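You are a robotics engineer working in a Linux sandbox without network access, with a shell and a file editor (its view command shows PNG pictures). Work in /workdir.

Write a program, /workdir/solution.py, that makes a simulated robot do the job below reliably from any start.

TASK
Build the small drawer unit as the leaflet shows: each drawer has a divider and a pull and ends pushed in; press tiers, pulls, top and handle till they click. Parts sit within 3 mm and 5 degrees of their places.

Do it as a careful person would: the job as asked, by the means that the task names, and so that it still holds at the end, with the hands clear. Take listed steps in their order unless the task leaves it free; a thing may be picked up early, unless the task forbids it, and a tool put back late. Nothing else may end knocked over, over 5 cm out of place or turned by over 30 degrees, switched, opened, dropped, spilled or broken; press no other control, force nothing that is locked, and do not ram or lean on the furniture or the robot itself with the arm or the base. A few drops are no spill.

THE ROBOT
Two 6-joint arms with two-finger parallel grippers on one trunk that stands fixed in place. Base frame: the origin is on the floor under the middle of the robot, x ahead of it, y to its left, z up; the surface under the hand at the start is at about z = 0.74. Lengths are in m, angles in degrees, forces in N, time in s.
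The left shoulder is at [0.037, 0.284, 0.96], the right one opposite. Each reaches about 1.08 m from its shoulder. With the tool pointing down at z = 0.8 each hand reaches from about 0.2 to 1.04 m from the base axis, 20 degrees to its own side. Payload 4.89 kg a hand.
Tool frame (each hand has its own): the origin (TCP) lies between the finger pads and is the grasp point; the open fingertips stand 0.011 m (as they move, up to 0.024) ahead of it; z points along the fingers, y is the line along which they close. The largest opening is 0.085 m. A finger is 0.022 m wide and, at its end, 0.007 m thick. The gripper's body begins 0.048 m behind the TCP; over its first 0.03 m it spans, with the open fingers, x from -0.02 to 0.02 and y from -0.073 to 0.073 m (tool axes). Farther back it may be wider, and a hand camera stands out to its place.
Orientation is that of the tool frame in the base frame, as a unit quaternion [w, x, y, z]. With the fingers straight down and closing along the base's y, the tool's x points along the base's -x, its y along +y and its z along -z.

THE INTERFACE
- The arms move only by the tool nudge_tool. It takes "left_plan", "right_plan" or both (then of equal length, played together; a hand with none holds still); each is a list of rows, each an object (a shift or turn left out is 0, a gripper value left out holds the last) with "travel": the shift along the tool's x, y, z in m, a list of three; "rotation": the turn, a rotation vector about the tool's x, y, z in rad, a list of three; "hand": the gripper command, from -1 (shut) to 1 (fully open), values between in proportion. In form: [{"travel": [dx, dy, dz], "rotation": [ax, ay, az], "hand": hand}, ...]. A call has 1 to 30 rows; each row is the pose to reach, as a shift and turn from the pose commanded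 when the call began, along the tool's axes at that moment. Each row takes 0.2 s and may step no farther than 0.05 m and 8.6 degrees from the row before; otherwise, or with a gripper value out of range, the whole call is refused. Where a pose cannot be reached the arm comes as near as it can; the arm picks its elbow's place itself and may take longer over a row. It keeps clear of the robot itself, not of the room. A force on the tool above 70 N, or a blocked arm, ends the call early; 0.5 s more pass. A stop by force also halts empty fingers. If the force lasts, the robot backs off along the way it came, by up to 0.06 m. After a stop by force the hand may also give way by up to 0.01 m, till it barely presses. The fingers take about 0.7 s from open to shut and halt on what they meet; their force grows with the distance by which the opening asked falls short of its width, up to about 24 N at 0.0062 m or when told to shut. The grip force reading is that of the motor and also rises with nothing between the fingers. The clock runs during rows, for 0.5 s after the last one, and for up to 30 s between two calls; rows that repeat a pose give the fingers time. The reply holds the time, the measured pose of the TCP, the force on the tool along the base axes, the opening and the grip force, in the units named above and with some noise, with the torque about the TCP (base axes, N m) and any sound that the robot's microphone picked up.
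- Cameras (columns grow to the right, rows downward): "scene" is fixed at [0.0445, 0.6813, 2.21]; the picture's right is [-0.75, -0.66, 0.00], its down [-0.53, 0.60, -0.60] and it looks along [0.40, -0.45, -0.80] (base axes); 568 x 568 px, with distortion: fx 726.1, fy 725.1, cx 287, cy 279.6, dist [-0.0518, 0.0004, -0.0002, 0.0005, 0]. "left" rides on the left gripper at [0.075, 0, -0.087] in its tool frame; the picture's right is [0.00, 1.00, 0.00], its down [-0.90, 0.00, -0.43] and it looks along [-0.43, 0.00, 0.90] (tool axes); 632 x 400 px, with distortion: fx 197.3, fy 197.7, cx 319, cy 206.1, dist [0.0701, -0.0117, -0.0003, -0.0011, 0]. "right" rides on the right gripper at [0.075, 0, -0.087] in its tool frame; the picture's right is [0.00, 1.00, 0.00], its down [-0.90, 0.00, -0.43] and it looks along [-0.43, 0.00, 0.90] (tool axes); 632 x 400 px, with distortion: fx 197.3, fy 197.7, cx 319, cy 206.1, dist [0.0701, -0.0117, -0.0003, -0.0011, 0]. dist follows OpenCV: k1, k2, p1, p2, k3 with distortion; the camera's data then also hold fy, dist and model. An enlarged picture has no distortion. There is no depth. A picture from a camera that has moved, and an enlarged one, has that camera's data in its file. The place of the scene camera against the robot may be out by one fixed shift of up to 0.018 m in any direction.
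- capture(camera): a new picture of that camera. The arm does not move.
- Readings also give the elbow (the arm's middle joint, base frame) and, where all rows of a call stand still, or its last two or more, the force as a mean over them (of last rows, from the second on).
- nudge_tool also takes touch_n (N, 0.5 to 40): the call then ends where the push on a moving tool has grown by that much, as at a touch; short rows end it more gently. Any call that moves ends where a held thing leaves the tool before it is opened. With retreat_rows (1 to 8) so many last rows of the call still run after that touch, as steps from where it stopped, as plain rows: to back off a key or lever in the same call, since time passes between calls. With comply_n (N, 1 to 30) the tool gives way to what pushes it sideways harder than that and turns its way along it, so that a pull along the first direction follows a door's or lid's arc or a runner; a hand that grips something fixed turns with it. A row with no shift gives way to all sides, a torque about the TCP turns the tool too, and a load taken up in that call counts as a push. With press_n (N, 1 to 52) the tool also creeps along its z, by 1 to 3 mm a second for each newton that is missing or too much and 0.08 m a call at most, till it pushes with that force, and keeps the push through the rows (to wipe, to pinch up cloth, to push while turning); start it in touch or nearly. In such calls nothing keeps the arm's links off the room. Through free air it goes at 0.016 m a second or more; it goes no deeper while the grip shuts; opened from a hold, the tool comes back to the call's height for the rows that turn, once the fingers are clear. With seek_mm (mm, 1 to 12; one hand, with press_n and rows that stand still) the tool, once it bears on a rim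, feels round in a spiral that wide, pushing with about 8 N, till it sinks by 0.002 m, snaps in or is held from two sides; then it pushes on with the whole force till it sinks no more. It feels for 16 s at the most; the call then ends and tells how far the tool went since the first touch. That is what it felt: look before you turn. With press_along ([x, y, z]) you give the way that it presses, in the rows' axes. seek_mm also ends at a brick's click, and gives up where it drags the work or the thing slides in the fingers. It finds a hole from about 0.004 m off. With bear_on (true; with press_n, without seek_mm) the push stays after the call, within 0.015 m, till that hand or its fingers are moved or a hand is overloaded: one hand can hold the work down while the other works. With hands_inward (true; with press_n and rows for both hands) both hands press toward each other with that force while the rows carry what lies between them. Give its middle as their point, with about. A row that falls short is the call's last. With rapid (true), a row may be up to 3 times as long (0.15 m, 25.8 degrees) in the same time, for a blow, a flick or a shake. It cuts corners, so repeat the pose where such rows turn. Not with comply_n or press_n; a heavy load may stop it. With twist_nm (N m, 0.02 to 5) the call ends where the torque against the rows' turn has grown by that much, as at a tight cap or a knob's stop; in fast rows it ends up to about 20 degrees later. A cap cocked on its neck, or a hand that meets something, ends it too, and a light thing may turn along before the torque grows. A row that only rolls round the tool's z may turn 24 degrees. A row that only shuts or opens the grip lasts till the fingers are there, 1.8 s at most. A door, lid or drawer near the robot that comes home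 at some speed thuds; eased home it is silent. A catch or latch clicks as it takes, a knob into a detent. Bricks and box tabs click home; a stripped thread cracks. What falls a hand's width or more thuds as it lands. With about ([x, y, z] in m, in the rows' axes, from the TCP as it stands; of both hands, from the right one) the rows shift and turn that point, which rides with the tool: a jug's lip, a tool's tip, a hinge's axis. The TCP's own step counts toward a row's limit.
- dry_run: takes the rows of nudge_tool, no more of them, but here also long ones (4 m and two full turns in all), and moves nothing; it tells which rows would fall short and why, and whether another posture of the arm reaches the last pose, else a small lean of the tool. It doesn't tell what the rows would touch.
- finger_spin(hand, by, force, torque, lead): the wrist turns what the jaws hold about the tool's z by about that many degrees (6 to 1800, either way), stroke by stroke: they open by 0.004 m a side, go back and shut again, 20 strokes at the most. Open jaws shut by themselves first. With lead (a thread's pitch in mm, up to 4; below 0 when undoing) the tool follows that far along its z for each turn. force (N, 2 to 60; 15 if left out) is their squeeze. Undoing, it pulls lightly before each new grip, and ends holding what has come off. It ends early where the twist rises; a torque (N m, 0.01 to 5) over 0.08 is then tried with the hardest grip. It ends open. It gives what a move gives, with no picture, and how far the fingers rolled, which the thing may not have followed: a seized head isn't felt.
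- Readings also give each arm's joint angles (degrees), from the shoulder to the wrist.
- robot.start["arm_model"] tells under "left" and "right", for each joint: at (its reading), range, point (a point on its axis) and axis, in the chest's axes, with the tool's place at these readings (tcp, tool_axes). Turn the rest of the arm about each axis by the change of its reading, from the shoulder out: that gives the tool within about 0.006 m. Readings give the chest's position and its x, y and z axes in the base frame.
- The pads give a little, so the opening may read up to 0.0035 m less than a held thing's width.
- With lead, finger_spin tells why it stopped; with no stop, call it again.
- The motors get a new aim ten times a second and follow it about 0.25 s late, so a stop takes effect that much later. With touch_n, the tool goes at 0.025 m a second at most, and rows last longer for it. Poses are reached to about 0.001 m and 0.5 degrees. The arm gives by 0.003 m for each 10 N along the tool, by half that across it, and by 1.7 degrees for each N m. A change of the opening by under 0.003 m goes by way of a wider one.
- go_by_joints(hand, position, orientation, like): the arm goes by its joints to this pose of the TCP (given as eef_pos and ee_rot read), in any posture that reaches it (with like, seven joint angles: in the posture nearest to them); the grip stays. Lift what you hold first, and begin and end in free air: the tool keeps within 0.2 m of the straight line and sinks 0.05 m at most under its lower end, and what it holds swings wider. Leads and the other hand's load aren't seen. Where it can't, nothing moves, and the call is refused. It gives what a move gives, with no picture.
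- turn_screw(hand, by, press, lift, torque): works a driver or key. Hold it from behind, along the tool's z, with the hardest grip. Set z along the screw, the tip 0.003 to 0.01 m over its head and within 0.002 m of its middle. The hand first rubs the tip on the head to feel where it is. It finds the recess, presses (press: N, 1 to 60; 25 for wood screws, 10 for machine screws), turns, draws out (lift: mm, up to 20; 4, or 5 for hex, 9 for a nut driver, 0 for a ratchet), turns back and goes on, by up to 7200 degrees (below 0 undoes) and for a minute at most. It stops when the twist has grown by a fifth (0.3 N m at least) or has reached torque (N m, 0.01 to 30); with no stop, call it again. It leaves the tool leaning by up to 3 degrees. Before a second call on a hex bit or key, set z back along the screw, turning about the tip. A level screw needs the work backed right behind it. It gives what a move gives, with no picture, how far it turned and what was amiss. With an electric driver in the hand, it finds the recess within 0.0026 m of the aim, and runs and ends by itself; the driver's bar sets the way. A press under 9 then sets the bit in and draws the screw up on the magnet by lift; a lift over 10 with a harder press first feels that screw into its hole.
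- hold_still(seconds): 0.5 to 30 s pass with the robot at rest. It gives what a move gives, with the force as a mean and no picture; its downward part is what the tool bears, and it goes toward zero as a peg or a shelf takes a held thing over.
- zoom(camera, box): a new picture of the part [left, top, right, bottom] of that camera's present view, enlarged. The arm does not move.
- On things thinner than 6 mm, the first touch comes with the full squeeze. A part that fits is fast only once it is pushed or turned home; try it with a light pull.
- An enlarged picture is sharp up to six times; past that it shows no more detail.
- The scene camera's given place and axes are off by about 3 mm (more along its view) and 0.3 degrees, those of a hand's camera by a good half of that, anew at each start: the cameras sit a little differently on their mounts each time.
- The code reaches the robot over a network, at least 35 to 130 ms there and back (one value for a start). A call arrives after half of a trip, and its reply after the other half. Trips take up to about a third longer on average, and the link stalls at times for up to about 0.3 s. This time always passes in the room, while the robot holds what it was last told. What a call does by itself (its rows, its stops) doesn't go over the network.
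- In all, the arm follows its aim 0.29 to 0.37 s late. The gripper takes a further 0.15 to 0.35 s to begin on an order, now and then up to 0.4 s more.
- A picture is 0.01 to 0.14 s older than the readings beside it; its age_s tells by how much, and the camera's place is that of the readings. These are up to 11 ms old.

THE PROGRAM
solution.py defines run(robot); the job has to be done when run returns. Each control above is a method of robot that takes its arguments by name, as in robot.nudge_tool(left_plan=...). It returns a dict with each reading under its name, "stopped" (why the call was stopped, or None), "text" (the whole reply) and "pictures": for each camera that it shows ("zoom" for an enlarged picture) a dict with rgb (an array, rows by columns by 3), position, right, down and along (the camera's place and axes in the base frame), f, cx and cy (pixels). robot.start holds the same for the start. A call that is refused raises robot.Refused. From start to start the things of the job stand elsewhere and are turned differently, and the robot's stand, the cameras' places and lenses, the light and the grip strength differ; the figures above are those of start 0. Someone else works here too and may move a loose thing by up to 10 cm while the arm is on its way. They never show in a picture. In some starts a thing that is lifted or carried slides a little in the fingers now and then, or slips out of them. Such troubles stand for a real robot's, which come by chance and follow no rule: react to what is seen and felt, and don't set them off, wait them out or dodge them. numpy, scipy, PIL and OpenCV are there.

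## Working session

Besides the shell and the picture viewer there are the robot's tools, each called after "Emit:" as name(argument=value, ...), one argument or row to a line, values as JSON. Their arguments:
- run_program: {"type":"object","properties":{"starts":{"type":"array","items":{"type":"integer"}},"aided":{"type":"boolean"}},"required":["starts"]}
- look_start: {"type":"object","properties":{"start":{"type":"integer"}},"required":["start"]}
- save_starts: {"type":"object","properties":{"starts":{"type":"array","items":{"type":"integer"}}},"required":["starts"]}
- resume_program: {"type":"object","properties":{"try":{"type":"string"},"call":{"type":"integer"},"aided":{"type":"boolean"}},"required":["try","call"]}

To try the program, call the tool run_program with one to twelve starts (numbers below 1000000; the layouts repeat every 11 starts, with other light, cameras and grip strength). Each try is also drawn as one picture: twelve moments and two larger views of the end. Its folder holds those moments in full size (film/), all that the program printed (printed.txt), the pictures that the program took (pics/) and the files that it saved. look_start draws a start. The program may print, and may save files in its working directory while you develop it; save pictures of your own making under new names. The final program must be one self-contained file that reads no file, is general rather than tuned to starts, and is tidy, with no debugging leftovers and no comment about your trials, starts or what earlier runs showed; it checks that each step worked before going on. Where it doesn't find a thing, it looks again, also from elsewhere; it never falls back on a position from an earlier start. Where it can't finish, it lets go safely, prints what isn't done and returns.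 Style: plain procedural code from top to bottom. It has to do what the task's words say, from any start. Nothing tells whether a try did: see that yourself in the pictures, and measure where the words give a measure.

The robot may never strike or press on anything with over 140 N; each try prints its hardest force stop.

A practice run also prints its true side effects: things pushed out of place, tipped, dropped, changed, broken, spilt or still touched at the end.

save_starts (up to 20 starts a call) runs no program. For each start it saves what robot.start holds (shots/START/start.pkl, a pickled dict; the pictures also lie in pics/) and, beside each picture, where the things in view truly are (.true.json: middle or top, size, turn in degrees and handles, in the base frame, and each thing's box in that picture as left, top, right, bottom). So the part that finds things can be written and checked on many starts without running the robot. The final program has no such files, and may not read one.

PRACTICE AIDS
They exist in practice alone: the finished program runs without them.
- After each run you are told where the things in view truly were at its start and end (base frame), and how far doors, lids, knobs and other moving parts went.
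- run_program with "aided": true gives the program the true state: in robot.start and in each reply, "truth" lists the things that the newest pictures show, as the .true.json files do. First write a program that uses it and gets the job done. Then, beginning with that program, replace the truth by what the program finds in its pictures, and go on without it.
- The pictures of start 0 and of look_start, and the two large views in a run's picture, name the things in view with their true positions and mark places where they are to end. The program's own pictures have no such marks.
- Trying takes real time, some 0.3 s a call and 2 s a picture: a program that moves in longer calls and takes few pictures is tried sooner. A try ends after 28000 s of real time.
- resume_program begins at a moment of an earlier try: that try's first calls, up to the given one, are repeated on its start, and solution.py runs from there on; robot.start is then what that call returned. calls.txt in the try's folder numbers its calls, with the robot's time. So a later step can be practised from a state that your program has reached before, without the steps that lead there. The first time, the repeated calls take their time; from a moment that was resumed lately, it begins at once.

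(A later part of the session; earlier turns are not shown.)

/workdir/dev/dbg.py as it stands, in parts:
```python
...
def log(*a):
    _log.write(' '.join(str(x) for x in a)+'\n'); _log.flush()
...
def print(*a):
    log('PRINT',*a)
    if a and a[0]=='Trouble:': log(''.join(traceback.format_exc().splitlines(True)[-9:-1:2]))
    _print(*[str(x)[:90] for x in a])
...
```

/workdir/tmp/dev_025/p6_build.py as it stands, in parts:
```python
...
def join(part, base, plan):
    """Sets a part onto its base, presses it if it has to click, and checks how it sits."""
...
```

Emit:
run_program(
  starts=[28,38,36,29],
)

```text
start 28: the program ran to its end; ended at 626 s after 407 calls; force stops 0; side effects: none; picture: runs/026_start28/film.png
truly, at the start (base frame, m): grey tier middle [0.883, -0.127, 0.765], turned -99.0 degrees; frosted drawer middle [0.708, -0.289, 0.758], turned -81.0 degrees; drawer divider middle [0.838, 0.203, 0.761], turned -80.0 degrees; frosted drawer middle [0.851, -0.435, 0.758], turned 81.0 degrees; drawer divider middle [0.873, 0.209, 0.761], turned -80.0 degrees; frosted drawer middle [0.923, -0.285, 0.758], turned -93.0 degrees; drawer divider middle [0.907, 0.215, 0.761], turned -80.0 degrees; purple tier middle [0.715, 0.07, 0.765], turned 73.0 degrees; yellow tier middle [0.702, -0.115, 0.765], turned 61.0 degrees; top tray middle [0.953, 0.031, 0.748], turned -95.0 degrees; carry handle middle [0.944, 0.221, 0.767], turned -80.0 degrees; drawer pull middle [0.996, -0.368, 0.749], turned 169.0 degrees; drawer pull middle [0.722, -0.445, 0.749], turned -28.0 degrees; drawer pull middle [0.661, -0.384, 0.749], turned 141.0 degrees; boxwood sprig middle [0.667, 0.387, 0.771], turned -90.0 degrees; boxwood sprig middle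 [0.721, 0.387, 0.771], turned -90.0 degrees
truly, at the end (base frame, m): grey tier middle [0.75, 0.051, 0.765], turned -90.0 degrees; frosted drawer middle [0.708, -0.289, 0.758], turned -81.0 degrees; drawer divider middle [0.839, 0.203, 0.761], turned -80.0 degrees; frosted drawer middle [0.851, -0.435, 0.758], turned 81.0 degrees; drawer divider middle [0.874, 0.209, 0.761], turned -80.0 degrees; frosted drawer middle [0.923, -0.285, 0.758], turned -93.0 degrees; drawer divider middle [0.908, 0.215, 0.761], turned -80.0 degrees; purple tier middle [0.72, 0.211, 0.765], turned 90.0 degrees; yellow tier middle [0.702, -0.115, 0.765], turned 61.0 degrees; top tray middle [0.75, 0.051, 0.792], turned -90.0 degrees; carry handle middle [0.75, 0.051, 0.809], turned -90.0 degrees; drawer pull middle [0.996, -0.368, 0.749], turned 169.0 degrees; drawer pull middle [0.722, -0.445, 0.749], turned -28.0 degrees; drawer pull middle [0.661, -0.384, 0.749], turned 141.0 degrees; beech parts holder middle [0.893, 0.212, 0.748], turned -80.0 degrees; boxwood sprig middle [0.721, 0.387, 0.771], turned -90.0 degrees
Trouble: the grey tier met something above the table

start 38: the program ran to its end; ended at 512 s after 354 calls; force stops 1, the hardest at 70 N; side effects: none; picture: runs/026_start38/film.png
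truly, at the start (base frame, m): grey tier middle [0.701, -0.099, 0.765], turned -75.0 degrees; frosted drawer middle [0.689, -0.264, 0.758], turned -91.0 degrees; drawer divider middle [0.841, 0.255, 0.761], turned -109.0 degrees; frosted drawer middle [0.73, -0.409, 0.758], turned -93.0 degrees; drawer divider middle [0.874, 0.243, 0.761], turned -109.0 degrees; frosted drawer middle [0.922, -0.136, 0.758], turned -104.0 degrees; drawer divider middle [0.907, 0.232, 0.761], turned -109.0 degrees; purple tier middle [0.702, 0.262, 0.765], turned 124.0 degrees; yellow tier middle [0.711, 0.077, 0.765], turned -88.0 degrees; top tray middle [0.917, 0.053, 0.748], turned 27.0 degrees; carry handle middle [0.942, 0.22, 0.767], turned -109.0 degrees; drawer pull middle [0.857, -0.347, 0.749], turned -113.0 degrees; drawer pull middle [0.986, -0.263, 0.749], turned 68.0 degrees; drawer pull middle [0.897, -0.283, 0.749], turned -148.0 degrees; boxwood sprig middle [0.667, 0.387, 0.771], turned -90.0 degrees; boxwood sprig middle [0.721, 0.387, 0.771], turned -90.0 degrees
truly, at the end (base frame, m): grey tier middle [0.733, -0.061, 0.765], turned -94.0 degrees; frosted drawer middle [0.689, -0.264, 0.758], turned -91.0 degrees; drawer divider middle [0.841, 0.255, 0.761], turned -108.0 degrees; frosted drawer middle [0.73, -0.409, 0.758], turned -93.0 degrees; drawer divider middle [0.874, 0.244, 0.761], turned -109.0 degrees; frosted drawer middle [0.922, -0.136, 0.758], turned -104.0 degrees; drawer divider middle [0.907, 0.232, 0.761], turned -109.0 degrees; purple tier middle [0.702, 0.262, 0.765], turned 124.0 degrees; yellow tier middle [0.711, 0.077, 0.765], turned -88.0 degrees; top tray middle [0.733, -0.06, 0.792], turned 86.0 degrees; carry handle middle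 [0.733, -0.06, 0.809], turned -94.0 degrees; drawer pull middle [0.857, -0.347, 0.749], turned -113.0 degrees; drawer pull middle [0.986, -0.263, 0.749], turned 68.0 degrees; drawer pull middle [0.897, -0.283, 0.749], turned -148.0 degrees; beech parts holder middle [0.893, 0.238, 0.748], turned -108.0 degrees; leaflet middle [1.136, -0.024, 0.873], turned -89.0 degrees

start 36: the program ran to its end; ended at 519 s after 367 calls; force stops 0; side effects: none; picture: runs/026_start36/film.png
truly, at the start (base frame, m): grey tier middle [0.873, -0.08, 0.765], turned -99.0 degrees; frosted drawer middle [0.692, -0.124, 0.758], turned 155.0 degrees; drawer divider middle [0.822, 0.212, 0.761], turned -89.0 degrees; frosted drawer middle [0.879, -0.438, 0.758], turned 74.0 degrees; drawer divider middle [0.857, 0.212, 0.761], turned -89.0 degrees; frosted drawer middle [0.855, -0.294, 0.758], turned 87.0 degrees; drawer divider middle [0.892, 0.213, 0.761], turned -89.0 degrees; purple tier middle [0.71, 0.24, 0.765], turned 5.0 degrees; yellow tier middle [0.671, 0.056, 0.765], turned -15.0 degrees; top tray middle [0.852, 0.081, 0.748], turned 92.0 degrees; carry handle middle [0.929, 0.214, 0.767], turned -89.0 degrees; drawer pull middle [0.703, -0.417, 0.749], turned -56.0 degrees; drawer pull middle [0.726, -0.344, 0.749], turned -167.0 degrees; drawer pull middle [0.991, -0.318, 0.749], turned -114.0 degrees; boxwood sprig middle [0.667, 0.387, 0.771], turned -90.0 degrees; boxwood sprig middle [0.721, 0.387, 0.771], turned -90.0 degrees
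truly, at the end (base frame, m): grey tier middle [0.7, 0.031, 0.765], turned -96.0 degrees; frosted drawer middle [0.692, -0.124, 0.758], turned 155.0 degrees; drawer divider middle [0.822, 0.212, 0.761], turned -89.0 degrees; frosted drawer middle [0.879, -0.438, 0.758], turned 74.0 degrees; drawer divider middle [0.857, 0.212, 0.761], turned -89.0 degrees; frosted drawer middle [0.855, -0.294, 0.758], turned 87.0 degrees; drawer divider middle [0.892, 0.213, 0.761], turned -89.0 degrees; purple tier middle [0.71, 0.24, 0.765], turned 5.0 degrees; yellow tier middle [1.019, 0.33, 0.765], turned 60.0 degrees; top tray middle [0.7, 0.032, 0.792], turned 84.0 degrees; carry handle middle [0.7, 0.032, 0.809], turned -96.0 degrees; drawer pull middle [0.703, -0.417, 0.749], turned -56.0 degrees; drawer pull middle [0.726, -0.344, 0.749], turned -167.0 degrees; drawer pull middle [0.991, -0.318, 0.749], turned -114.0 degrees; beech parts holder middle [0.877, 0.213, 0.748], turned -89.0 degrees; boxwood sprig middle [0.721, 0.387, 0.771], turned -90.0 degrees

start 29: the program ran to its end; ended at 533 s after 371 calls; force stops 0; side effects: none; picture: runs/026_start29/film.png
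truly, at the start (base frame, m): grey tier middle [0.868, -0.141, 0.765], turned -90.0 degrees; frosted drawer middle [0.702, -0.116, 0.758], turned 92.0 degrees; drawer divider middle [0.866, 0.197, 0.761], turned -75.0 degrees; frosted drawer middle [0.699, -0.423, 0.758], turned -100.0 degrees; drawer divider middle [0.9, 0.206, 0.761], turned -75.0 degrees; frosted drawer middle [0.872, -0.3, 0.758], turned 84.0 degrees; drawer divider middle [0.934, 0.215, 0.761], turned -75.0 degrees; purple tier middle [0.709, 0.198, 0.765], turned -94.0 degrees; yellow tier middle [0.728, 0.04, 0.765], turned -86.0 degrees; top tray middle [0.908, 0.035, 0.748], turned 32.0 degrees; carry handle middle [0.969, 0.225, 0.767], turned -75.0 degrees; drawer pull middle [0.921, -0.388, 0.749], turned -170.0 degrees; drawer pull middle [0.715, -0.331, 0.749], turned -167.0 degrees; drawer pull middle [1.001, -0.216, 0.749], turned -104.0 degrees; boxwood sprig middle [0.667, 0.387, 0.771], turned -90.0 degrees
truly, at the end (base frame, m): grey tier middle [0.734, 0.008, 0.765], turned -84.0 degrees; frosted drawer middle [0.702, -0.116, 0.758], turned 92.0 degrees; drawer divider middle [0.866, 0.197, 0.761], turned -75.0 degrees; frosted drawer middle [0.699, -0.423, 0.758], turned -100.0 degrees; drawer divider middle [0.9, 0.206, 0.761], turned -75.0 degrees; frosted drawer middle [0.872, -0.3, 0.758], turned 84.0 degrees; drawer divider middle [0.934, 0.215, 0.761], turned -75.0 degrees; purple tier middle [0.709, 0.198, 0.765], turned -94.0 degrees; yellow tier middle [0.69, -0.24, 0.765], turned -90.0 degrees; top tray middle [0.734, 0.008, 0.792], turned 96.0 degrees; carry handle middle [0.734, 0.008, 0.809], turned -83.0 degrees; drawer pull middle [0.921, -0.388, 0.749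], turned -170.0 degrees; drawer pull middle [0.715, -0.331, 0.749], turned -167.0 degrees; drawer pull middle [1.001, -0.216, 0.749], turned -104.0 degrees; beech parts holder middle [0.919, 0.211, 0.748], turned -75.0 degrees; leaflet middle [1.145, -0.207, 0.873], turned -91.0 degrees
```

```bash
cd /workdir && for s in 28 29 36 38; do echo "# $s"; grep TRIAL runs/026_start$s/log.txt | cut -c7- | tr -d ' ' | paste - - ; done; grep -n -B8 -A6 "70 N\|force above\|limit" runs/026_start38/log.txt | cut -c1-220 | head -40;  grep "STOP" runs/026_start38/log.txt | grep -v "changed by" | cut -c1-250
```

```text
# 28
tray(0,0)[-0.9,0.7,1.9]None0	tray(0,-1)[0.2,-1.3,2.1]None0
tray(0,1)[-0.4,0.4,2.2]None0	tray(0,-2)[0.5,-1.8,2.8]None0
tray(0,2)[0.2,2.2,2.3]None0	tray(-1,0)[-0.5,-0.0,2.2]None0
tray(-1,-1)[-1.4,-0.9,1.8]None0	tray(-1,1)[-0.5,0.7,1.5]None0
tray(-1,-2)[-1.5,-1.9,6.6][-0.9,-1.4,5.9]0	tray(-1,2)[-0.8,1.6,2.5]None0
tray(1,0)[1.1,-0.1,2.3]None0	tray(1,-1)[1.5,-1.6,2.4]None0
tray(1,1)[0.9,1.3,2.5]None0	tray(1,-2)[1.2,-1.5,2.1]None0
tray(1,2)[1.0,1.4,2.3]None0	tray(-2,0)[-2.3,-0.0,6.2][-2.4,-0.1,6.2]0
tray(-2,-1)[-2.6,-1.3,2.8]None0	tray(-2,1)[-2.2,1.2,4.9][-3.2,0.6,1.1]0
tray(-2,-2)[-2.4,-1.5,6.5][-2.4,-1.5,6.5]0	tray(-2,2)[-2.0,2.3,6.3][-2.0,2.4,6.3]0
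tray(2,0)[1.8,0.5,5.6][2.0,0.1,2.1]0	tray(2,-1)[1.4,-1.7,6.4][2.3,-1.2,0.6]0
tray(2,1)[2.2,1.6,1.7]None0	tray(2,-2)[1.8,-1.8,6.2][1.9,-2.4,1.0]0
tray(2,2)[3.3,2.1,1.9]None0	tray(0,0)[-0.2,-0.6,1.9]None0
handle(0,0)[0.7,0.6,4.0]None0	handle(0,-1)[0.4,-0.6,4.0]None0
handle(0,1)[-0.4,2.3,8.4][0.3,1.5,3.4]0	handle(0,-2)[0.2,-1.7,10.1][0.1,-1.6,3.1]0
handle(0,2)[0.5,2.0,9.4][-0.1,2.2,3.3]0	handle(-1,0)[-1.0,0.4,4.2]None0
handle(-1,-1)[-0.6,-1.2,8.5][-0.8,-1.1,2.6]0	handle(-1,1)[-0.6,1.1,8.8][-1.6,0.6,3.5]0
handle(-1,-2)[-0.9,-2.2,10.1][-1.0,-2.2,10.0]0	handle(-1,2)[-0.7,1.9,9.1][-0.8,1.1,8.3]0
handle(1,0)[1.1,-0.7,3.9]None0	handle(1,-1)[1.0,-1.9,3.6]None0
handle(1,1)[0.2,0.9,4.0]None0	handle(1,-2)[0.6,-2.0,10.0][1.7,-2.0,2.4]0
handle(1,2)[1.6,2.5,9.9][1.1,2.9,9.2]0	handle(-2,0)[-1.7,0.5,9.4][-1.7,0.9,3.5]0
handle(-2,-1)[-2.4,-1.1,10.3][-2.0,-0.7,10.3]0	handle(-2,1)[-1.4,1.7,10.1][-1.2,1.2,8.7]0
handle(-2,-2)[-1.6,-2.1,10.5][-1.5,-2.0,10.4]0	handle(-2,2)[-0.9,1.5,9.7][-1.1,2.6,9.1]0
handle(2,0)[2.6,1.0,10.3][2.7,1.1,10.2]0	handle(2,-1)[2.2,-0.7,9.1][2.0,-1.6,3.6]0
handle(2,1)[2.5,0.9,9.7][2.2,1.4,8.7]0	handle(2,-2)[2.4,-1.6,10.2][2.1,-1.6,10.2]0
handle(2,2)[2.1,2.3,10.3][2.1,2.4,10.3]0	handle(0,0)[0.1,0.5,8.6][0.4,-0.0,3.3]0
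# 29
tray(0,0)[0.1,0.0,2.7]None0	tray(0,-1)[0.0,-1.1,1.9]None0
tray(0,1)[0.1,1.0,1.7]None0	tray(0,-2)[0.1,-1.9,2.4]None0
tray(0,2)[-0.1,2.3,5.7][-0.3,2.0,5.8]0	tray(-1,0)[-0.8,-0.1,2.2]None0
tray(-1,-1)[-0.9,-1.1,1.7]None0	tray(-1,1)[-1.1,1.5,1.6]None0
tray(-1,-2)[-0.7,-2.0,1.8]None0	tray(-1,2)[-2.0,1.2,5.9][-2.1,1.0,5.9]0
tray(1,0)[1.3,-0.0,2.0]None0	tray(1,-1)[1.1,-0.9,2.5]None0
tray(1,1)[1.0,0.8,2.3]None0	tray(1,-2)[1.2,-1.6,2.5]None0
tray(1,2)[0.8,1.6,5.5][1.2,2.4,0.9]0	tray(-2,0)[-1.5,-0.1,2.3]None0
tray(-2,-1)[-2.1,-1.4,2.2]None0	tray(-2,1)[-1.8,0.9,2.1]None0
tray(-2,-2)[-1.7,-2.3,5.8][-1.7,-2.3,5.7]0	tray(-2,2)[-2.3,2.1,1.9]None0
tray(2,0)[1.8,0.1,1.8]None0	tray(2,-1)[2.7,-1.5,5.7][1.4,-1.4,5.5]0
tray(2,1)[1.0,1.0,5.7][1.3,1.1,1.0]0	tray(2,-2)[1.4,-1.5,1.3]None0
tray(2,2)[2.1,2.1,5.7][2.0,2.1,5.5]0	tray(0,0)[0.3,0.7,1.7]None0
handle(0,0)[0.7,0.3,3.8]None0	handle(0,-1)[-0.1,-1.0,7.8][0.2,-1.2,2.8]0
handle(0,1)[0.2,0.7,4.6]None0	handle(0,-2)[-0.1,-1.6,9.2][-0.2,-1.8,2.9]0
handle(0,2)[0.2,1.9,8.7][-0.2,2.0,3.0]0	handle(-1,0)[-1.4,0.2,4.2]None0
handle(-1,-1)[-1.6,-1.0,9.0][-1.9,-1.4,2.4]0	handle(-1,1)[-0.9,1.0,4.4]None0
handle(-1,-2)[-1.0,-1.8,9.3][-0.2,-1.7,9.1]0	handle(-1,2)[-0.8,1.6,4.5]None0
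handle(1,0)[0.4,0.2,7.7][0.9,0.1,2.6]0	handle(1,-1)[1.3,-0.3,7.9][0.6,-1.0,3.7]0
handle(1,1)[1.1,1.1,7.6][1.1,1.0,3.3]0	handle(1,-2)[0.9,-1.6,9.1][1.1,-1.4,3.2]0
handle(1,2)[1.5,2.4,9.3][1.2,1.7,2.5]0	handle(-2,0)[-1.9,0.1,9.4][-1.5,0.3,9.3]0
handle(-2,-1)[-1.2,-0.9,8.9][-2.1,-1.2,3.2]0	handle(-2,1)[-2.2,0.8,9.5][-1.8,0.7,9.5]0
handle(-2,-2)[-2.0,-1.6,9.3][-1.8,-1.5,9.3]0	handle(-2,2)[-1.2,2.1,9.3][-1.2,2.6,9.3]0
handle(2,0)[2.4,-0.1,8.3][2.2,0.0,3.1]0	handle(2,-1)[2.4,-1.2,6.7][2.6,-1.1,3.9]0
handle(2,1)[2.2,1.1,8.7][1.9,0.8,3.1]0	handle(2,-2)[2.3,-2.0,9.2][2.5,-1.9,9.3]0
handle(2,2)[2.5,2.4,9.4][2.4,2.4,9.6]0	handle(0,0)[-0.7,0.1,3.9]None0
# 36
tray(0,0)[-0.3,-0.6,1.0]None0	tray(0,-1)[1.1,-0.9,2.1]None0
tray(0,1)[-1.0,1.4,2.6]None0	tray(0,-2)[1.0,-1.1,2.7]None0
tray(0,2)[-1.3,1.9,1.8]None0	tray(-1,0)[-1.5,0.3,2.1]None0
tray(-1,-1)[-0.6,-0.6,0.9]None0	tray(-1,1)[-0.9,1.2,2.5]None0
tray(-1,-2)[-0.5,-2.0,2.8]None0	tray(-1,2)[-0.6,1.9,2.3]None0
tray(1,0)[0.9,0.7,2.0]None0	tray(1,-1)[2.0,-0.4,2.5]None0
tray(1,1)[0.6,1.2,2.3]None0	tray(1,-2)[1.7,-3.1,6.0][1.4,-2.4,6.2]0
tray(1,2)[0.7,1.9,1.8]None0	tray(-2,0)[-1.4,-0.0,2.5]None0
tray(-2,-1)[-0.9,-0.8,1.9]None0	tray(-2,1)[-1.5,-0.1,1.6]None0
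tray(-2,-2)[-1.9,-2.1,6.2][-1.9,-2.4,6.1]0	tray(-2,2)[-1.0,1.2,2.1]None0
tray(2,0)[2.2,0.1,5.8][3.0,0.4,0.1]0	tray(2,-1)[2.5,-0.3,6.0][2.1,-1.2,1.6]0
tray(2,1)[1.2,0.9,2.4]None0	tray(2,-2)[1.8,-1.7,6.3][1.9,-1.8,6.0]0
tray(2,2)[1.3,1.8,6.2][1.3,1.7,6.2]0	tray(0,0)[0.4,0.7,2.2]None0
handle(0,0)[0.7,1.0,8.0][0.6,0.2,2.7]0	handle(0,-1)[0.0,-0.7,4.1]None0
handle(0,1)[-0.4,-0.7,4.7]None0	handle(0,-2)[-0.3,-2.0,4.1]None0
handle(0,2)[-0.6,1.7,8.4][-0.2,1.4,2.3]0	handle(-1,0)[-0.2,-1.0,3.9]None0
handle(-1,-1)[-2.3,-1.4,9.4][-1.8,-0.9,9.3]0	handle(-1,1)[-1.3,1.0,9.8][-0.8,0.8,3.0]0
handle(-1,-2)[-0.8,-1.9,9.3][-0.4,-1.4,8.2]0	handle(-1,2)[-1.2,2.4,9.8][0.2,2.2,9.7]0
handle(1,0)[1.9,0.1,8.6][1.2,0.4,3.2]0	handle(1,-1)[0.9,-1.1,3.5]None0
handle(1,1)[1.5,-0.5,5.5]None0	handle(1,-2)[0.5,-1.6,9.3][0.6,-1.5,3.7]0
handle(1,2)[1.0,1.5,8.5][1.1,2.5,3.2]0	handle(-2,0)[-2.7,0.4,9.1][-2.7,0.2,9.1]0
handle(-2,-1)[-2.2,-1.4,9.5][-2.1,-1.0,9.5]0	handle(-2,1)[-1.6,1.4,9.1][-1.8,0.8,8.1]0
handle(-2,-2)[-2.3,-0.8,9.8][-2.3,-1.6,9.9]0	handle(-2,2)[-1.7,1.7,9.3][-1.9,2.0,8.5]0
handle(2,0)[1.6,-0.2,8.8][1.9,0.4,3.2]0	handle(2,-1)[2.0,-1.1,9.5][1.8,-0.5,9.5]0
handle(2,1)[1.7,0.8,8.5][2.2,0.9,3.6]0	handle(2,-2)[0.6,-2.0,9.2][2.3,-2.2,9.2]0
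handle(2,2)[1.0,1.7,7.7][2.9,2.9,3.0]0	handle(0,0)[0.1,1.1,7.6][-0.8,1.2,2.9]0
# 38
tray(0,0)[0.3,-0.1,1.9]None0	tray(0,-1)[0.6,-1.0,2.0]None0
tray(0,1)[-0.5,0.8,2.2]None0	tray(0,-2)[-0.5,-1.3,2.0]None0
tray(0,2)[-0.1,1.9,1.6]None0	tray(-1,0)[-1.5,-0.1,2.4]None0
tray(-1,-1)[-1.3,-0.2,1.5]None0	tray(-1,1)[-1.1,-0.0,2.4]None0
tray(-1,-2)[-1.3,-2.5,2.6]None0	tray(-1,2)[-1.6,2.3,1.6]None0
tray(1,0)[0.5,0.1,2.6]None0	tray(1,-1)[1.6,-1.6,1.5]None0
tray(1,1)[1.1,1.1,2.9]None0	tray(1,-2)[1.0,-2.3,2.4]None0
tray(1,2)[0.9,1.9,2.4]None0	tray(-2,0)[-1.8,0.7,1.1]None0
tray(-2,-1)[-3.0,-1.0,1.9]None0	tray(-2,1)[-2.2,0.3,2.6]None0
tray(-2,-2)[-2.3,-2.2,5.7][-2.1,-3.1,5.2]0	tray(-2,2)[-3.1,1.8,5.4][-3.1,1.7,5.4]0
tray(2,0)[2.0,0.6,1.6]None0	tray(2,-1)[2.5,-1.7,5.5][2.4,-1.8,5.5]0
tray(2,1)[1.2,0.6,1.7]None0	tray(2,-2)[2.5,-1.9,5.3][1.6,-2.1,5.5]0
tray(2,2)[1.8,2.6,1.4]None0	tray(0,0)[-0.6,0.3,2.1]None0
handle(0,0)[-0.7,-0.5,3.0]None0	handle(0,-1)[-0.0,-1.1,3.6]None0
handle(0,1)[0.2,-0.1,4.6]None0	handle(0,-2)[-0.5,-1.9,9.5][0.3,-1.7,2.8]0
handle(0,2)[0.4,1.8,9.6][-0.1,1.4,3.7]0	handle(-1,0)[-1.5,0.9,8.4][-1.1,0.8,3.2]0
handle(-1,-1)[-1.0,-0.6,4.3]None0	handle(-1,1)[-0.9,0.4,9.0][-1.3,1.1,2.7]0
handle(-1,-2)[-0.8,-1.9,4.0]None0	handle(-1,2)[-1.1,2.0,10.5][-1.1,2.1,10.5]0
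handle(1,0)[1.0,0.6,8.6][1.6,0.7,4.3]0	handle(1,-1)[1.2,-0.9,4.3]None0
handle(1,1)[0.9,1.9,9.0][0.8,1.4,3.4]0	handle(1,-2)[0.5,-1.6,9.2][1.4,-2.0,3.3]0
handle(1,2)[1.6,2.1,9.3][1.5,2.0,7.8]0	handle(-2,0)[-2.2,-0.4,9.7][-2.2,0.3,9.3]0
handle(-2,-1)[-1.7,-1.0,9.2][-1.0,-1.7,3.4]0	handle(-2,1)[-1.8,1.5,8.0][-1.9,1.2,3.9]0
handle(-2,-2)[-1.8,-1.8,9.4][-2.2,-2.0,9.4]0	handle(-2,2)[-2.1,2.1,10.3][-2.3,2.3,10.2]0
handle(2,0)[1.9,-0.7,8.9][1.7,-0.6,3.3]0	handle(2,-1)[2.5,-1.4,9.9][1.6,-1.1,3.2]0
handle(2,1)[2.4,1.5,10.2][2.4,1.8,10.2]0	handle(2,-2)[1.6,-2.0,9.7][1.7,-2.2,9.7]0
handle(2,2)[2.0,1.2,9.1][0.9,0.8,7.8]0	handle(0,0)[0.7,0.2,3.7]None0
346-#182 t290.2 r[19] [599.6, -398.9, 1059.2] F[-0.3, -0.5, -0.1] o13.9   
347-#183 t291.7 l[4] [734.5, -63.0, 869.4] F[0.0, -0.2, 0.5] o0.1   
348-#184 t294.5 l[5] [733.4, -63.9, 817.3] F[0.1, -0.2, -1.3] o0.1 {'touch_n': 5}  
349-#185 t296.6 l[7] [733.7, -63.9, 810.7] F[-1.2, 0.5, 7.5] o0.1   
350-#186 t298.0 l[3] [734.3, -64.7, 810.6] F[-0.3, 2.4, 12.2] o0.1   
351-#187 t299.5 l[4] [734.3, -64.6, 810.5] F[-1.4, 0.5, 17.9] o0.1   
352-#188 t301.0 l[4] [734.3, -64.6, 810.4] F[-6.1, 1.7, 29.1] o0.1   
353-#189 t302.5 l[4] [734.3, -64.6, 810.3] F[-7.7, 3.0, 37.2] o0.1   
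354:#190 t303.6 l[4] [735.1, -64.9, 810.7] F[-1.9, 2.1, 5.7] o0.1  STOP:stopped in row 3 (left hand): the force on the tool passed its limit at 70 N (the readings are from after the  
355-#191 t306.0 l[8] [734.6, -63.7, 868.5] F[0.5, 0.9, 0.5] o0.1   
356-  fit59 grey tier ['l', 'r'] e0.78 c0.77 [180, 333] [1.3, 1.7, -0.0, 0.0, 0.0, 0.09]
357-  fit60 top tray ['l', 'r'] e0.76 c0.86 [661, 728] [-0.1, -0.2, -0.2, -0.14, 0.02, -0.05]
358-<< inspect ('top tray', [-0.3, 0.1, -0.2, 0.02, 0.14, -0.05])
359-== state 193 handle real 648
360->> advance handle
#190 t303.6 l[4] [735.1, -64.9, 810.7] F[-1.9, 2.1, 5.7] o0.1  STOP:stopped in row 3 (left hand): the force on the tool passed its limit at 70 N (the readings are from after the  
```

```bash
cd /workdir && sed -n 325,345p runs/026_start38/log.txt | cut -c1-200; grep -h "heard" runs/026_start38/log.txt | cut -c1-100; cat > tmp/pr.py <<'E'
import re,glob,ast,collections,sys
for d in sorted(sum((glob.glob(f'/workdir/runs/{a}*') for a in sys.argv[1:]),[])):
    on=None; out=[]
    for l in open(d+'/log.txt').read().split('\n'):
        if l.startswith('>> press'): on=[l[9:].split()[-1]]
        elif on and l.startswith('#'):
            m=re.search(r'F\[.*?,.*?, (.*?)\] o0',l)
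            if m and float(m[1])>3: on.append(m[1]+('*' if 'snap' in l else ''))
            elif 'snap' in l: on.append('*')
        elif on and l.startswith('<< inspect'): out.append(' '.join(on)); on=None
    print(d[-11:],' | '.join(out))
E
python tmp/pr.py 022 025 026
```

```text
#170 t273.4 l[4] [671.3, -64.9, 825.5] F[-0.2, -1.0, -1.3] o2.6   
<< guide [-0.1, -0.0, -0.2, 0.0, 0.0, 0.0]
  fit55 top tray ['l', 'r'] e0.80 c0.65 [443, 600] [-0.1, 0.1, -0.2, -0.38, -0.02, 0.01]
<< refit_in_hand [-1.0, -0.0, 0.0, -0.38, 0.21, 0.01]
  fit56 grey tier ['l', 'r'] e0.62 c0.85 [256, 282] [-1.4, -2.5, 0.1, 0.0, 0.0, -0.09]
#173 t275.7 l[3] [671.6, -65.7, 823.8] F[-0.1, 0.0, -0.8] o2.6   
<< guide [-0.4, -0.2, 0.2, 0.14, -0.36, -0.01]
#174 t277.2 l[4] [670.8, -65.8, 814.1] F[0.6, 0.2, 0.0] o2.6 {'touch_n': 3}  
<< guide [-0.6, 0.3, 0.1, -0.43, 0.04, 0.07]
TRIAL tray (0, 0) [-0.6, 0.3, 2.1] None 0
#175 t278.7 l[4] [670.9, -65.9, 823.6] F[0.5, 0.2, -1.3] o2.6   
<< guide [-0.8, 0.3, 0.5, -0.35, -0.04, -0.01]
#176 t280.7 l[6] [670.6, -65.1, 812.0] F[-0.2, 0.2, 3.1] o2.6 {'touch_n': 6}  
<< guide [-0.1, 0.6, 1.9, -0.35, 0.12, -0.01]
#177 t281.6 l[1] [670.6, -65.0, 812.0] F[-0.6, 0.4, 0.4] o2.6   
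#178 t282.9 l[1] [670.5, -65.0, 812.0] F[-0.1, 0.0, -0.3] o14.2   
#179 t284.4 l[4] [670.4, -65.0, 835.9] F[-0.1, 0.1, 0.0] o14.2   
  fit57 grey tier ['l', 'r'] e0.70 c0.83 [198, 226] [0.1, -0.4, 0.1, 0.0, 0.0, -0.06]
  fit58 top tray ['l', 'r'] e0.77 c0.69 [491, 521] [-0.4, 0.2, -0.3, 0.05, -0.02, 0.08]
<< inspect ('top tray', [0.2, 0.4, -0.3, -0.02, -0.05, 0.08])
>> press top tray
#350 t508.2 l[7] [732.4, -61.0, 823.9] F[-0.4, -0.5, 2.4] o72.7 {'touch_n': 6} STOP:stopped in row 7
022_start15 tier 6.2* | tier 5.2* | tray 7.4*
022_start19 tier 6.3* | tray 5.6*
022_start21 tier 7.0* | tier 6.8*
022_start23 tier 4.2* | tier 3.1* | tray 4.0*
022_start24 tier 4.0* | tier 5.8* | tray 5.9*
022_start25 tier 6.0* | tier 5.6*
022_start26 tier 5.4* | tray *
022_start27 tier 4.1* | tier 4.4* | tray 3.9*
025_start15 tier 3.3* | tray 4.7*
025_start28 tray 4.1*
025_start29 tray *
025_start30 tier 7.5* | tier 3.5*
025_start31 tier 8.1* | tray 3.7*
025_start32 tier 5.1*
025_start33 tier 4.0* | tier 3.5*
025_start34 
025_start35 tier 5.7 9.5*
025_start36 tier 4.6* | tray 6.8*
025_start37 tier * | tray 3.6*
025_start38 tier 4.8* | tray 5.1* | handle 3.5*
026_start28 tray 4.3 11.3 18.2 26.8 36.3 46.4
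026_start29 tray 6.8 10.9 18.8 27.6 37.4 47.5
026_start36 tray 5.2 10.5 14.6 25.1 37.2 46.7
026_start38 tray 7.5 12.2 17.9 29.1 37.2 5.7
```

```bash
cd /workdir && awk '/== state 21 /,/== state 158 /' runs/025_start28/log.txt | grep -v "best\|File\|survey" | sed 's/STOP:.*asked.*now.*  */STOP /' | cut -c1-200 | grep -v "^#.* r\[.*l\[\|l\[.* r\[" | head -110; echo;  awk '/== state 21 /,/Trouble/' runs/026_start28/log.txt | tail -n 14| cut -c1-200
```

```text
== state 21 grey tier real 382
>> advance grey tier
>> set_down ('purple tier', [720.0, 210.0, 739.7, 0.0, 0.0, 90.0])
>> pick_up ('purple tier', 'left', 'tilt', 0, 'w', 3.0, [-48.0, 4.0, 42.0], 1.6)
#22 t87.9 l[20] [699.0, 24.2, 832.8] F[-0.4, 0.3, -0.3] o14.4   
  fit1 purple tier ['l'] e0.71 c0.78 [483] [-0.1, 0.5, 0.4, 0.0, 0.0, 0.01]
#24 t91.1 l[11] [697.1, 24.8, 781.4] F[0.2, 0.3, 0.2] o14.4 {'touch_n': 5}  
#25 t92.3 l[1] [697.0, 24.9, 781.3] F[-0.2, 0.1, 0.2] o2.8   
#26 t94.8 l[9] [697.2, 26.4, 847.7] F[0.4, 0.1, -1.2] o2.8   
#27 t96.8 l[6] [716.3, 161.9, 847.1] F[-0.2, 0.8, -0.6] o2.8   
  fit2 purple tier ['l'] e0.55 c0.85 [231] [0.5, -0.0, 0.7, -0.07, -7.14, 0.1]
  fit3 purple tier ['l'] e0.61 c0.94 [254] [-1.0, -0.3, 7.6, 1.46, -9.12, 0.14]
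<< refit_in_hand [1.2, 0.1, 7.8, 1.46, -9.12, 0.14]
#29 t98.4 l[3] [718.2, 161.6, 852.1] F[-0.6, -0.1, -1.5] o2.8   
<< guide [-0.6, 0.3, 0.7, 0.17, -0.02, -0.14]
#30 t101.6 l[17] [718.4, 162.3, 809.1] F[-0.1, -0.2, -1.2] o3.3 {'touch_n': 3} STOP 
<< guide [-0.0, -0.0, 23.6, 0.06, 0.09, -0.13]
PRINT Trouble: the purple tier met something above the table

== state 30 recover real 446
>> take_stock None
#31 t102.8 l[1] [717.9, 163.3, 809.0] F[-0.1, -0.0, -1.0] o3.3   
#32 t107.3 r[18] [600.1, -401.1, 1059.6] F[0.2, -0.1, 0.5] o85.3   
#33 t111.7 l[17] [597.6, 401.2, 1060.3] F[-0.7, 0.0, -0.1] o3.3   
== state 45 grey tier real 521
>> advance grey tier
>> set_down ('purple tier', [720.0, 210.0, 739.7, 0.0, 0.0, 90.0])
#46 t135.2 l[7] [717.6, 161.0, 856.2] F[-0.4, 0.6, -0.7] o3.3   
  fit4 purple tier ['l'] e0.53 c0.82 [213] [1.4, 0.1, -1.2, -0.56, 0.56, -0.46]
  fit5 purple tier ['l'] e0.41 c0.67 [167] [2.3, 0.3, -5.0, -3.59, 2.46, -0.85]
  fit6 purple tier ['l'] e0.47 c0.66 [214] [1.3, 0.1, -14.3, -0.34, 5.53, -0.58]
<< refit_in_hand [2.6, -0.0, 6.6, -0.59, -8.56, -0.42]
#48 t136.6 l[1] [719.5, 162.1, 851.0] F[-0.1, 0.1, -0.9] o3.3   
<< guide [-0.1, 0.5, 1.3, 0.27, -0.39, 0.28]
#49 t139.7 l[17] [720.2, 163.2, 809.6] F[0.1, -0.6, -0.1] o2.7 {'touch_n': 3} STOP 
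<< guide [0.6, -0.5, 25.5, -0.07, 0.07, 0.31]
PRINT Trouble: the purple tier met something above the table

== state 49 recover real 545
>> take_stock None
#50 t140.8 l[1] [719.4, 162.4, 809.7] F[-0.2, -0.2, -0.4] o2.7   
>> lay_down left
#51 t143.7 l[4] [721.0, 163.5, 858.9] F[-0.7, -0.1, -1.0] o2.9   
#52 t146.9 l[19] [720.4, 163.2, 807.8] F[0.0, 0.0, -0.8] o2.6 {'touch_n': 3} STOP 
#53 t148.4 l[1] [719.6, 163.8, 807.8] F[-0.1, 0.2, -0.1] o14.0   
#54 t150.1 l[5] [719.5, 163.8, 845.8] F[0.9, 0.0, -0.3] o14.0   
#55 t152.2 r[7] [598.2, -398.6, 1059.9] F[-0.5, -0.7, 0.2] o85.3   
#56 t156.2 l[15] [598.9, 401.6, 1060.0] F[-0.4, -0.1, -0.2] o14.0   
== state 68 hunt purple tier real 597
>> hunt purple tier
<< likely_spots [[715.0, 210.0, 771.0], [820.0, 245.0, 743.0], [610.0, 245.0, 743.0], [800.0, 135.0, 757.0]]
#69 t179.8 l[8] [598.1, 143.9, 920.6] F[0.0, -0.5, 0.4] o14.0   
#71 t185.3 l[15] [685.8, 259.9, 964.4] F[-0.6, -0.2, 0.0] o14.0   
#73 t191.2 r[16] [715.8, 30.4, 868.0] F[0.3, 0.5, -0.4] o85.3   
#75 t198.0 l[22] [749.1, 198.6, 963.0] F[0.5, 0.1, -0.3] o14.0   
#76 t200.3 l[8] [766.3, 181.1, 963.8] F[0.5, 0.9, 0.5] o14.0   
== state 77 recognise purple tier real 640
>> recognise ([715.0, 210.0, 771.0], [])
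<< likely_spots [[735.0, 220.0, 743.0], [630.0, 185.0, 771.0], [650.0, 295.0, 771.0], [715.0, 110.0, 771.0]]
  fit7 purple tier ['l', 'l', 'r', 'l'] e0.75 c0.82 [610, 599, 535, 603] [0.0, 0.0, 0.0, -0.0, -0.01, 0.0]
<< fit_freely ([0.75, 0.82, 1340.11], [718.9, 210.7, 764.6], [0.0, -0.0, 1.0], 'gap', -0.3, True)
<< fit_freely  likeness 1.41
<< recognise ([718.9, 210.7, 764.6], 'up', [0.0, -0.0, 1.0], None)
<< hunt ([718.9, 210.7, 764.6], 'up', [0.0, -0.0, 1.0], 'yaw', 90, 'TRUE', [])
== state 77 grey tier real 658
>> advance grey tier
>> set_down ('purple tier', [720.0, 210.0, 739.7, 0.0, 0.0, 90.0])
>> pick_up ('purple tier', 'left', 'tilt', 0, 'w', 3.0, [0.0, 64.0, 45.0], 0.9)
#78 t228.8 l[22] [689.3, 202.0, 871.9] F[0.7, -0.4, 0.2] o14.0   
#79 t231.9 l[12] [655.9, 210.1, 832.6] F[0.5, 0.0, -0.1] o14.0   
  fit8 purple tier ['l'] e0.78 c0.79 [531] [-0.1, -0.1, 0.1, 0.0, 0.0, -0.09]
#81 t235.1 l[11] [655.7, 210.3, 785.3] F[-0.4, -0.3, -0.6] o14.0 {'touch_n': 5}  
#82 t236.4 l[1] [656.0, 210.2, 784.2] F[0.1, 0.2, -0.3] o2.8   
#83 t238.9 l[9] [656.1, 210.5, 851.0] F[0.0, -0.3, -1.5] o2.8   
#84 t240.2 l[3] [656.8, 211.3, 850.7] F[0.3, 1.1, -1.5] o2.8   
  fit9 purple tier ['l'] e0.78 c0.72 [387] [0.3, 0.1, -0.6, -0.02, 0.15, -0.02]
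<< refit_in_hand [0.3, 0.1, -0.6, -0.02, 0.15, -0.02]
#86 t241.4 l[1] [656.5, 208.8, 846.0] F[0.7, -0.6, -1.1] o2.8   
<< guide [-0.6, -0.1, -0.3, -0.02, -0.15, 0.19]
#87 t245.6 l[17] [656.6, 209.1, 784.1] F[-0.4, -0.4, -0.9] o2.8 {'touch_n': 3} STOP 
<< guide [-0.3, -0.3, 4.0, -0.18, -0.15, 0.19]
#88 t247.0 l[1] [656.6, 209.1, 784.1] F[0.2, 0.2, 0.2] o14.0   
#89 t248.8 l[6] [656.2, 208.5, 831.5] F[-0.4, -0.7, -0.3] o14.0   
  fit10 purple tier ['l'] e0.75 c0.76 [498] [-0.2, -0.0, 0.2, 0.0, 0.0, 0.16]
== state 90 grey tier real 713
>> advance grey tier
>> set_down ('grey tier', [740.0, 40.0, 739.7, 0.0, 0.0, -90.0])
>> pick_up ('grey tier', 'right', 'tilt', 0, 'w', 3.0, [48.0, 4.0, 42.0], 0.2)
#91 t253.5 r[17] [879.5, -176.2, 833.1] F[0.3, -0.5, 0.0] o14.3   
  fit11 grey tier ['r'] e0.70 c0.92 [566] [0.0, -0.4, -0.2, 0.0, 0.0, 0.06]
#93 t256.7 r[11] [878.9, -175.3, 781.6] F[0.1, 0.3, 0.8] o14.3 {'touch_n': 5}  
#94 t258.0 r[1] [878.9, -175.4, 781.6] F[-0.1, 0.1, 0.2] o2.8   
#95 t260.4 r[9] [879.3, -175.2, 848.0] F[-0.6, 1.2, -1.6] o2.8   
#96 t262.8 r[8] [744.6, -7.1, 848.3] F[-0.3, -1.0, -0.9] o0.1   
  fit12 grey tier ['r'] e0.25 c0.47 [124] [1.8, -0.1, -0.3, -0.72, -1.58, -1.4]
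  fit13 grey tier ['r'] e0.23 c0.45 [118] [7.2, -0.0, 2.6, 0.6, 3.58, 1.78]
  fit14 grey tier ['r'] e0.35 c0.51 [177] [8.5, -0.0, 16.0, 1.62, 3.01, 3.19]
PRINT Trouble: the grey tier is not seen in the fingers
    r=f(*a,**k)
    refit_in_hand(hand, [look(hand, [part])])

== state 97 recover real 732
>> take_stock None
#98 t264.2 r[1] [744.7, -7.3, 848.2] F[0.5, 0.2, 0.2] o0.1  STOP:stopped in row 1 (right hand): the held thing left the tool; the commanded pose is now the measured one 
#99 t267.9 r[14] [601.9, -399.9, 1062.4] F[0.1, -0.5, -0.4] o0.1   
#100 t272.9 l[20] [599.5, 399.4, 1060.3] F[-0.1, 0.0, -0.3] o14.0   
== state 112 hunt grey tier real 773
>> hunt grey tier
<< likely_spots [[735.0, 40.0, 785.0], [630.0, 5.0, 792.0], [800.0, -50.0, 743.0], [830.0, -520.0, 799.0]]
#113 t295.9 l[8] [619.0, 108.1, 935.6] F[0.4, 0.3, -0.1] o14.0   

>> pick_up ('grey tier', 'right', 'tilt', 0, 'w', 3.0, [48.0, 4.0, 42.0], 0.2)
#34 t110.7 r[17] [877.3, -174.2, 832.5] F[-0.2, 1.0, 0.5] o13.9   
  fit4 grey tier ['r'] e0.68 c0.92 [554] [-0.3, 0.3, -0.2, 0.0, 0.0, -0.14]
#36 t113.9 r[11] [879.4, -175.4, 780.6] F[-1.3, -0.4, -0.1] o13.9 {'touch_n': 5}  
#37 t115.3 r[1] [879.3, -175.4, 780.7] F[-0.3, -0.1, 0.2] o2.9   
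#38 t117.8 r[9] [879.7, -174.7, 847.7] F[0.0, 0.4, -0.2] o2.9   
#39 t120.2 r[8] [744.4, -7.6, 848.1] F[-0.1, 0.5, -1.0] o2.9   
  fit5 grey tier ['r'] e0.69 c0.88 [336] [0.9, 0.0, 1.8, 0.78, 3.9, 0.25]
<< refit_in_hand [-0.1, 0.2, 1.8, 0.78, 3.9, 0.25]
#41 t121.3 r[1] [744.1, -8.2, 846.2] F[0.4, -0.9, -1.0] o2.9   
<< guide [0.4, 0.5, 0.6, 0.23, 0.02, -0.02]
#42 t123.9 r[17] [743.4, -7.4, 814.1] F[0.0, 0.2, 0.2] o0.0 {'touch_n': 3} STOP:stopped in row 10 (right hand): the held thing left the tool; the commanded pose is now the measured one 
<< guide [-0.4, -0.2, 34.5, 0.23, 0.02, -0.02]
PRINT Trouble: the grey tier met something above the table
```

```bash
cd /workdir && awk '/== state 241 /,/== state 286 /' runs/025_start15/log.txt | grep -v "best\|File\|survey" | sed 's/STOP:.*asked.*now.*  */STOP /' | cut -c1-200 | grep -v "^#.* r\[.*l\[\|l\[.* r\[" | head -70; grep "inspect ('div" runs/025_start15/log.txt; awk '/== state 79 /,/== state 124 /' runs/025_start30/log.txt | grep "<<\|>>" | grep -v "survey\|guide"| cut -c1-200
```

```text
== state 241 divider real 1231
>> advance divider
>> pick_up ('divider 3', 'left', 'tilt', 5, 'w', 2.9, [-2.0, 0.0, 39.0], 1.6)
#242 t583.2 l[13] [935.0, 219.8, 833.3] F[0.3, 0.0, 0.2] o14.0   
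  fit87 rack ['l'] e0.92 c1.00 [249] [0.3, 0.2, -0.0, 0.0, 0.0, -0.04]
  fit88 divider 3 ['l'] e0.93 c0.89 [172] [-0.5, 0.1, -0.0, 0.0, 0.0, -0.07]
#244 t586.5 l[11] [935.9, 218.5, 785.2] F[0.2, 0.7, -0.8] o14.0 {'touch_n': 5}  
#245 t587.8 l[1] [936.1, 218.7, 784.9] F[-0.1, -0.1, 0.5] o2.9   
#246 t590.1 l[8] [935.7, 218.4, 845.6] F[-0.8, -0.1, -0.3] o0.0   
#247 t591.3 r[15] [672.5, -32.1, 903.8] F[1.0, 0.2, 0.3] o35.1  STOP:stopped in row 1 (left hand): the held thing left the tool; the commanded pose is now the measured one 
PRINT Trouble: the right hand could not give way
    ~~~~~~^^^^^^^^^^^^^^^^^^
    travel(hand, shifted(base["pose"] @ entry @ gate, 0.022 * UP) @ inverse(part["grip"]))

== state 247 recover real 1248
>> take_stock None
#248 t592.4 l[1] [935.6, 217.8, 845.5] F[-0.3, -0.2, -0.2] o0.0   
#249 t596.3 r[15] [598.0, -398.9, 1059.9] F[-0.3, -0.3, 0.8] o35.1   
#250 t601.8 l[22] [600.5, 398.5, 1062.1] F[0.3, 0.6, -0.5] o0.0   
== state 262 hunt divider 3 real 1283
>> hunt divider 3
<< likely_spots [[935.0, 205.0, 764.0], [1090.0, 450.0, 813.0], [1160.0, 470.0, 757.0], [820.0, 500.0, 785.0]]
#263 t620.8 l[11] [867.5, 87.5, 913.7] F[-0.5, -0.4, -0.7] o0.0   
#265 t625.5 l[15] [884.7, 233.6, 956.9] F[0.2, 0.0, 0.0] o0.0   
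#267 t629.2 l[10] [755.8, 204.7, 858.3] F[-1.1, 0.6, -0.3] o0.0   
#269 t634.8 l[19] [938.6, 199.9, 964.5] F[-0.1, 0.1, -0.3] o0.0   
== state 270 recognise divider 3 real 1317
>> recognise ([935.0, 205.0, 764.0], [])
<< likely_spots [[935.0, 210.0, 764.0], [1090.0, 450.0, 813.0], [1160.0, 470.0, 757.0], [820.0, 500.0, 785.0]]
  fit89 divider 3 ['l', 'l', 'l', 'l'] e0.86 c0.84 [169, 192, 211, 151] [0.0, 0.0, -0.0, -0.0, -0.0, 0.0]
<< fit_freely ([0.86, 0.84, 452.56], [933.6, 211.3, 761.2], [-0.0, 0.02, 1.0], 'gap', -6.3, True)
<< fit_freely  likeness 1.10
<< recognise ([933.6, 211.3, 761.2], 'up', [-0.0, 0.02, 1.0], None)
<< hunt ([933.6, 211.3, 761.2], 'up', [-0.0, 0.02, 1.0], 'yaw', -105, 'TRUE', [])
== state 270 divider real 1337
>> advance divider
>> pick_up ('divider 3', 'left', 'tilt', 5, 'w', 2.9, [-14.0, 0.0, 39.0], 2.3)
#271 t657.1 l[22] [936.5, 219.1, 868.2] F[0.0, -0.1, 0.3] o14.2   
#272 t659.8 l[10] [935.9, 225.1, 832.8] F[-0.7, -0.3, -0.2] o14.2   
  fit90 divider 3 ['l'] e0.88 c0.93 [188] [-0.3, 0.4, 0.0, 0.0, 0.0, 0.14]
#274 t663.0 l[11] [937.2, 224.6, 784.7] F[0.1, 0.4, -0.4] o14.2 {'touch_n': 5}  
#275 t664.3 l[1] [937.2, 224.7, 784.8] F[0.1, -0.1, -0.1] o2.6   
#276 t666.6 l[8] [937.2, 224.7, 845.3] F[0.1, -0.8, -0.2] o2.6   
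#277 t670.2 l[13] [755.0, -16.3, 932.8] F[0.1, 0.2, -0.8] o2.6   
#278 t673.5 r[11] [681.5, -146.8, 1029.3] F[0.4, 0.3, -0.8] o35.1   
  fit91 divider 3 ['l', 'r'] e0.68 c0.89 [92, 128] [0.4, 0.0, -0.6, 0.1, -0.91, 0.02]
<< refit_in_hand [0.6, 0.0, -0.6, 0.1, -0.91, 0.02]
  fit92 grey tier+purple tier+yellow tier ['l', 'r'] e0.73 c0.88 [294, 813] [-0.5, 0.2, -0.2, 0.0, 0.0, -0.06]
  fit93 drawer 2+pull 3 ['l', 'r'] e0.58 c0.81 [547, 540] [-0.0, -0.1, 0.4, 0.0, 0.0, 0.02]
#281 t677.1 l[8] [753.6, -17.7, 910.6] F[-0.8, 0.3, -0.2] o2.6   
<< guide [0.5, -0.4, -0.1, 0.3, 0.12, -0.05]
#282 t683.4 l[29] [754.6, -17.6, 874.2] F[-0.4, 0.6, 0.9] o2.6 {'touch_n': 3} STOP 
<< guide [-0.1, 0.5, 6.6, 0.13, -0.05, 0.27]
#283 t684.8 l[1] [754.3, -16.9, 874.3] F[0.2, 0.2, -0.0] o14.1   
#284 t686.3 l[4] [754.0, -17.8, 902.8] F[0.5, -0.4, -0.3] o14.1   
  fit94 grey tier+purple tier+yellow tier ['l', 'r'] e0.75 c0.87 [454, 897] [0.1, -0.1, -0.4, 0.0, 0.0, 0.06]
  fit95 drawer 2+pull 3 ['l', 'r'] e0.61 c0.79 [602, 502] [-0.5, 1.0, 0.5, 0.0, 0.0, -0.02]
  fit96 divider 3 ['l', 'r'] e0.83 c0.74 [149, 87] [-0.1, 0.0, -0.1, -0.08, -0.84, 0.15]
<< inspect ('divider 3', [-0.0, 0.1, -0.1, 0.84, -0.09, 0.15])
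== state 286 top tray real 1406
<< inspect ('divider 2', [0.2, 1.0, -0.2, 1.27, 0.29, 0.08])
<< inspect ('divider 1', [-0.4, 0.0, -0.7, -0.08, -0.34, 0.28])
<< inspect ('divider 3', [-0.0, 0.1, -0.1, 0.84, -0.09, 0.15])
>> advance divider
>> pick_up ('divider 1', 'left', 'tilt', 0, 'w', 2.9, [0.0, 0.0, 38.0], 0.0)
>> take_stock None
>> hunt divider 1
<< likely_spots [[870.0, 135.0, 756.0], [870.0, 450.0, 805.0], [800.0, 170.0, 742.0], [895.0, 195.0, 749.0]]
>> recognise ([870.0, 135.0, 756.0], [])
<< likely_spots [[870.0, 140.0, 756.0], [870.0, 450.0, 805.0], [865.0, 75.0, 756.0], [845.0, -575.0, 756.0]]
<< fit_freely ([0.83, 0.93, 594.72], [869.6, 133.9, 756.4], [-0.0, 1.0, 0.01], 'gap', -0.4, True)
<< fit_freely  likeness 1.74
<< recognise ([869.6, 133.9, 756.4], 'up', [-0.0, 1.0, 0.01], None)
<< hunt ([869.6, 133.9, 756.4], 'up', [-0.0, 1.0, 0.01], 'yaw', -99, 'TRUE', [])
>> advance divider
>> pick_up ('divider 2', 'left', 'tilt', 0, 'w', 2.9, [0.0, 0.0, 38.0], 0.7)
<< refit_in_hand [-0.0, -0.0, 1.5, -0.15, 1.1, 0.08]
<< inspect ('divider 2', [-0.2, 0.1, 0.4, -0.25, -0.05, -0.03])
```

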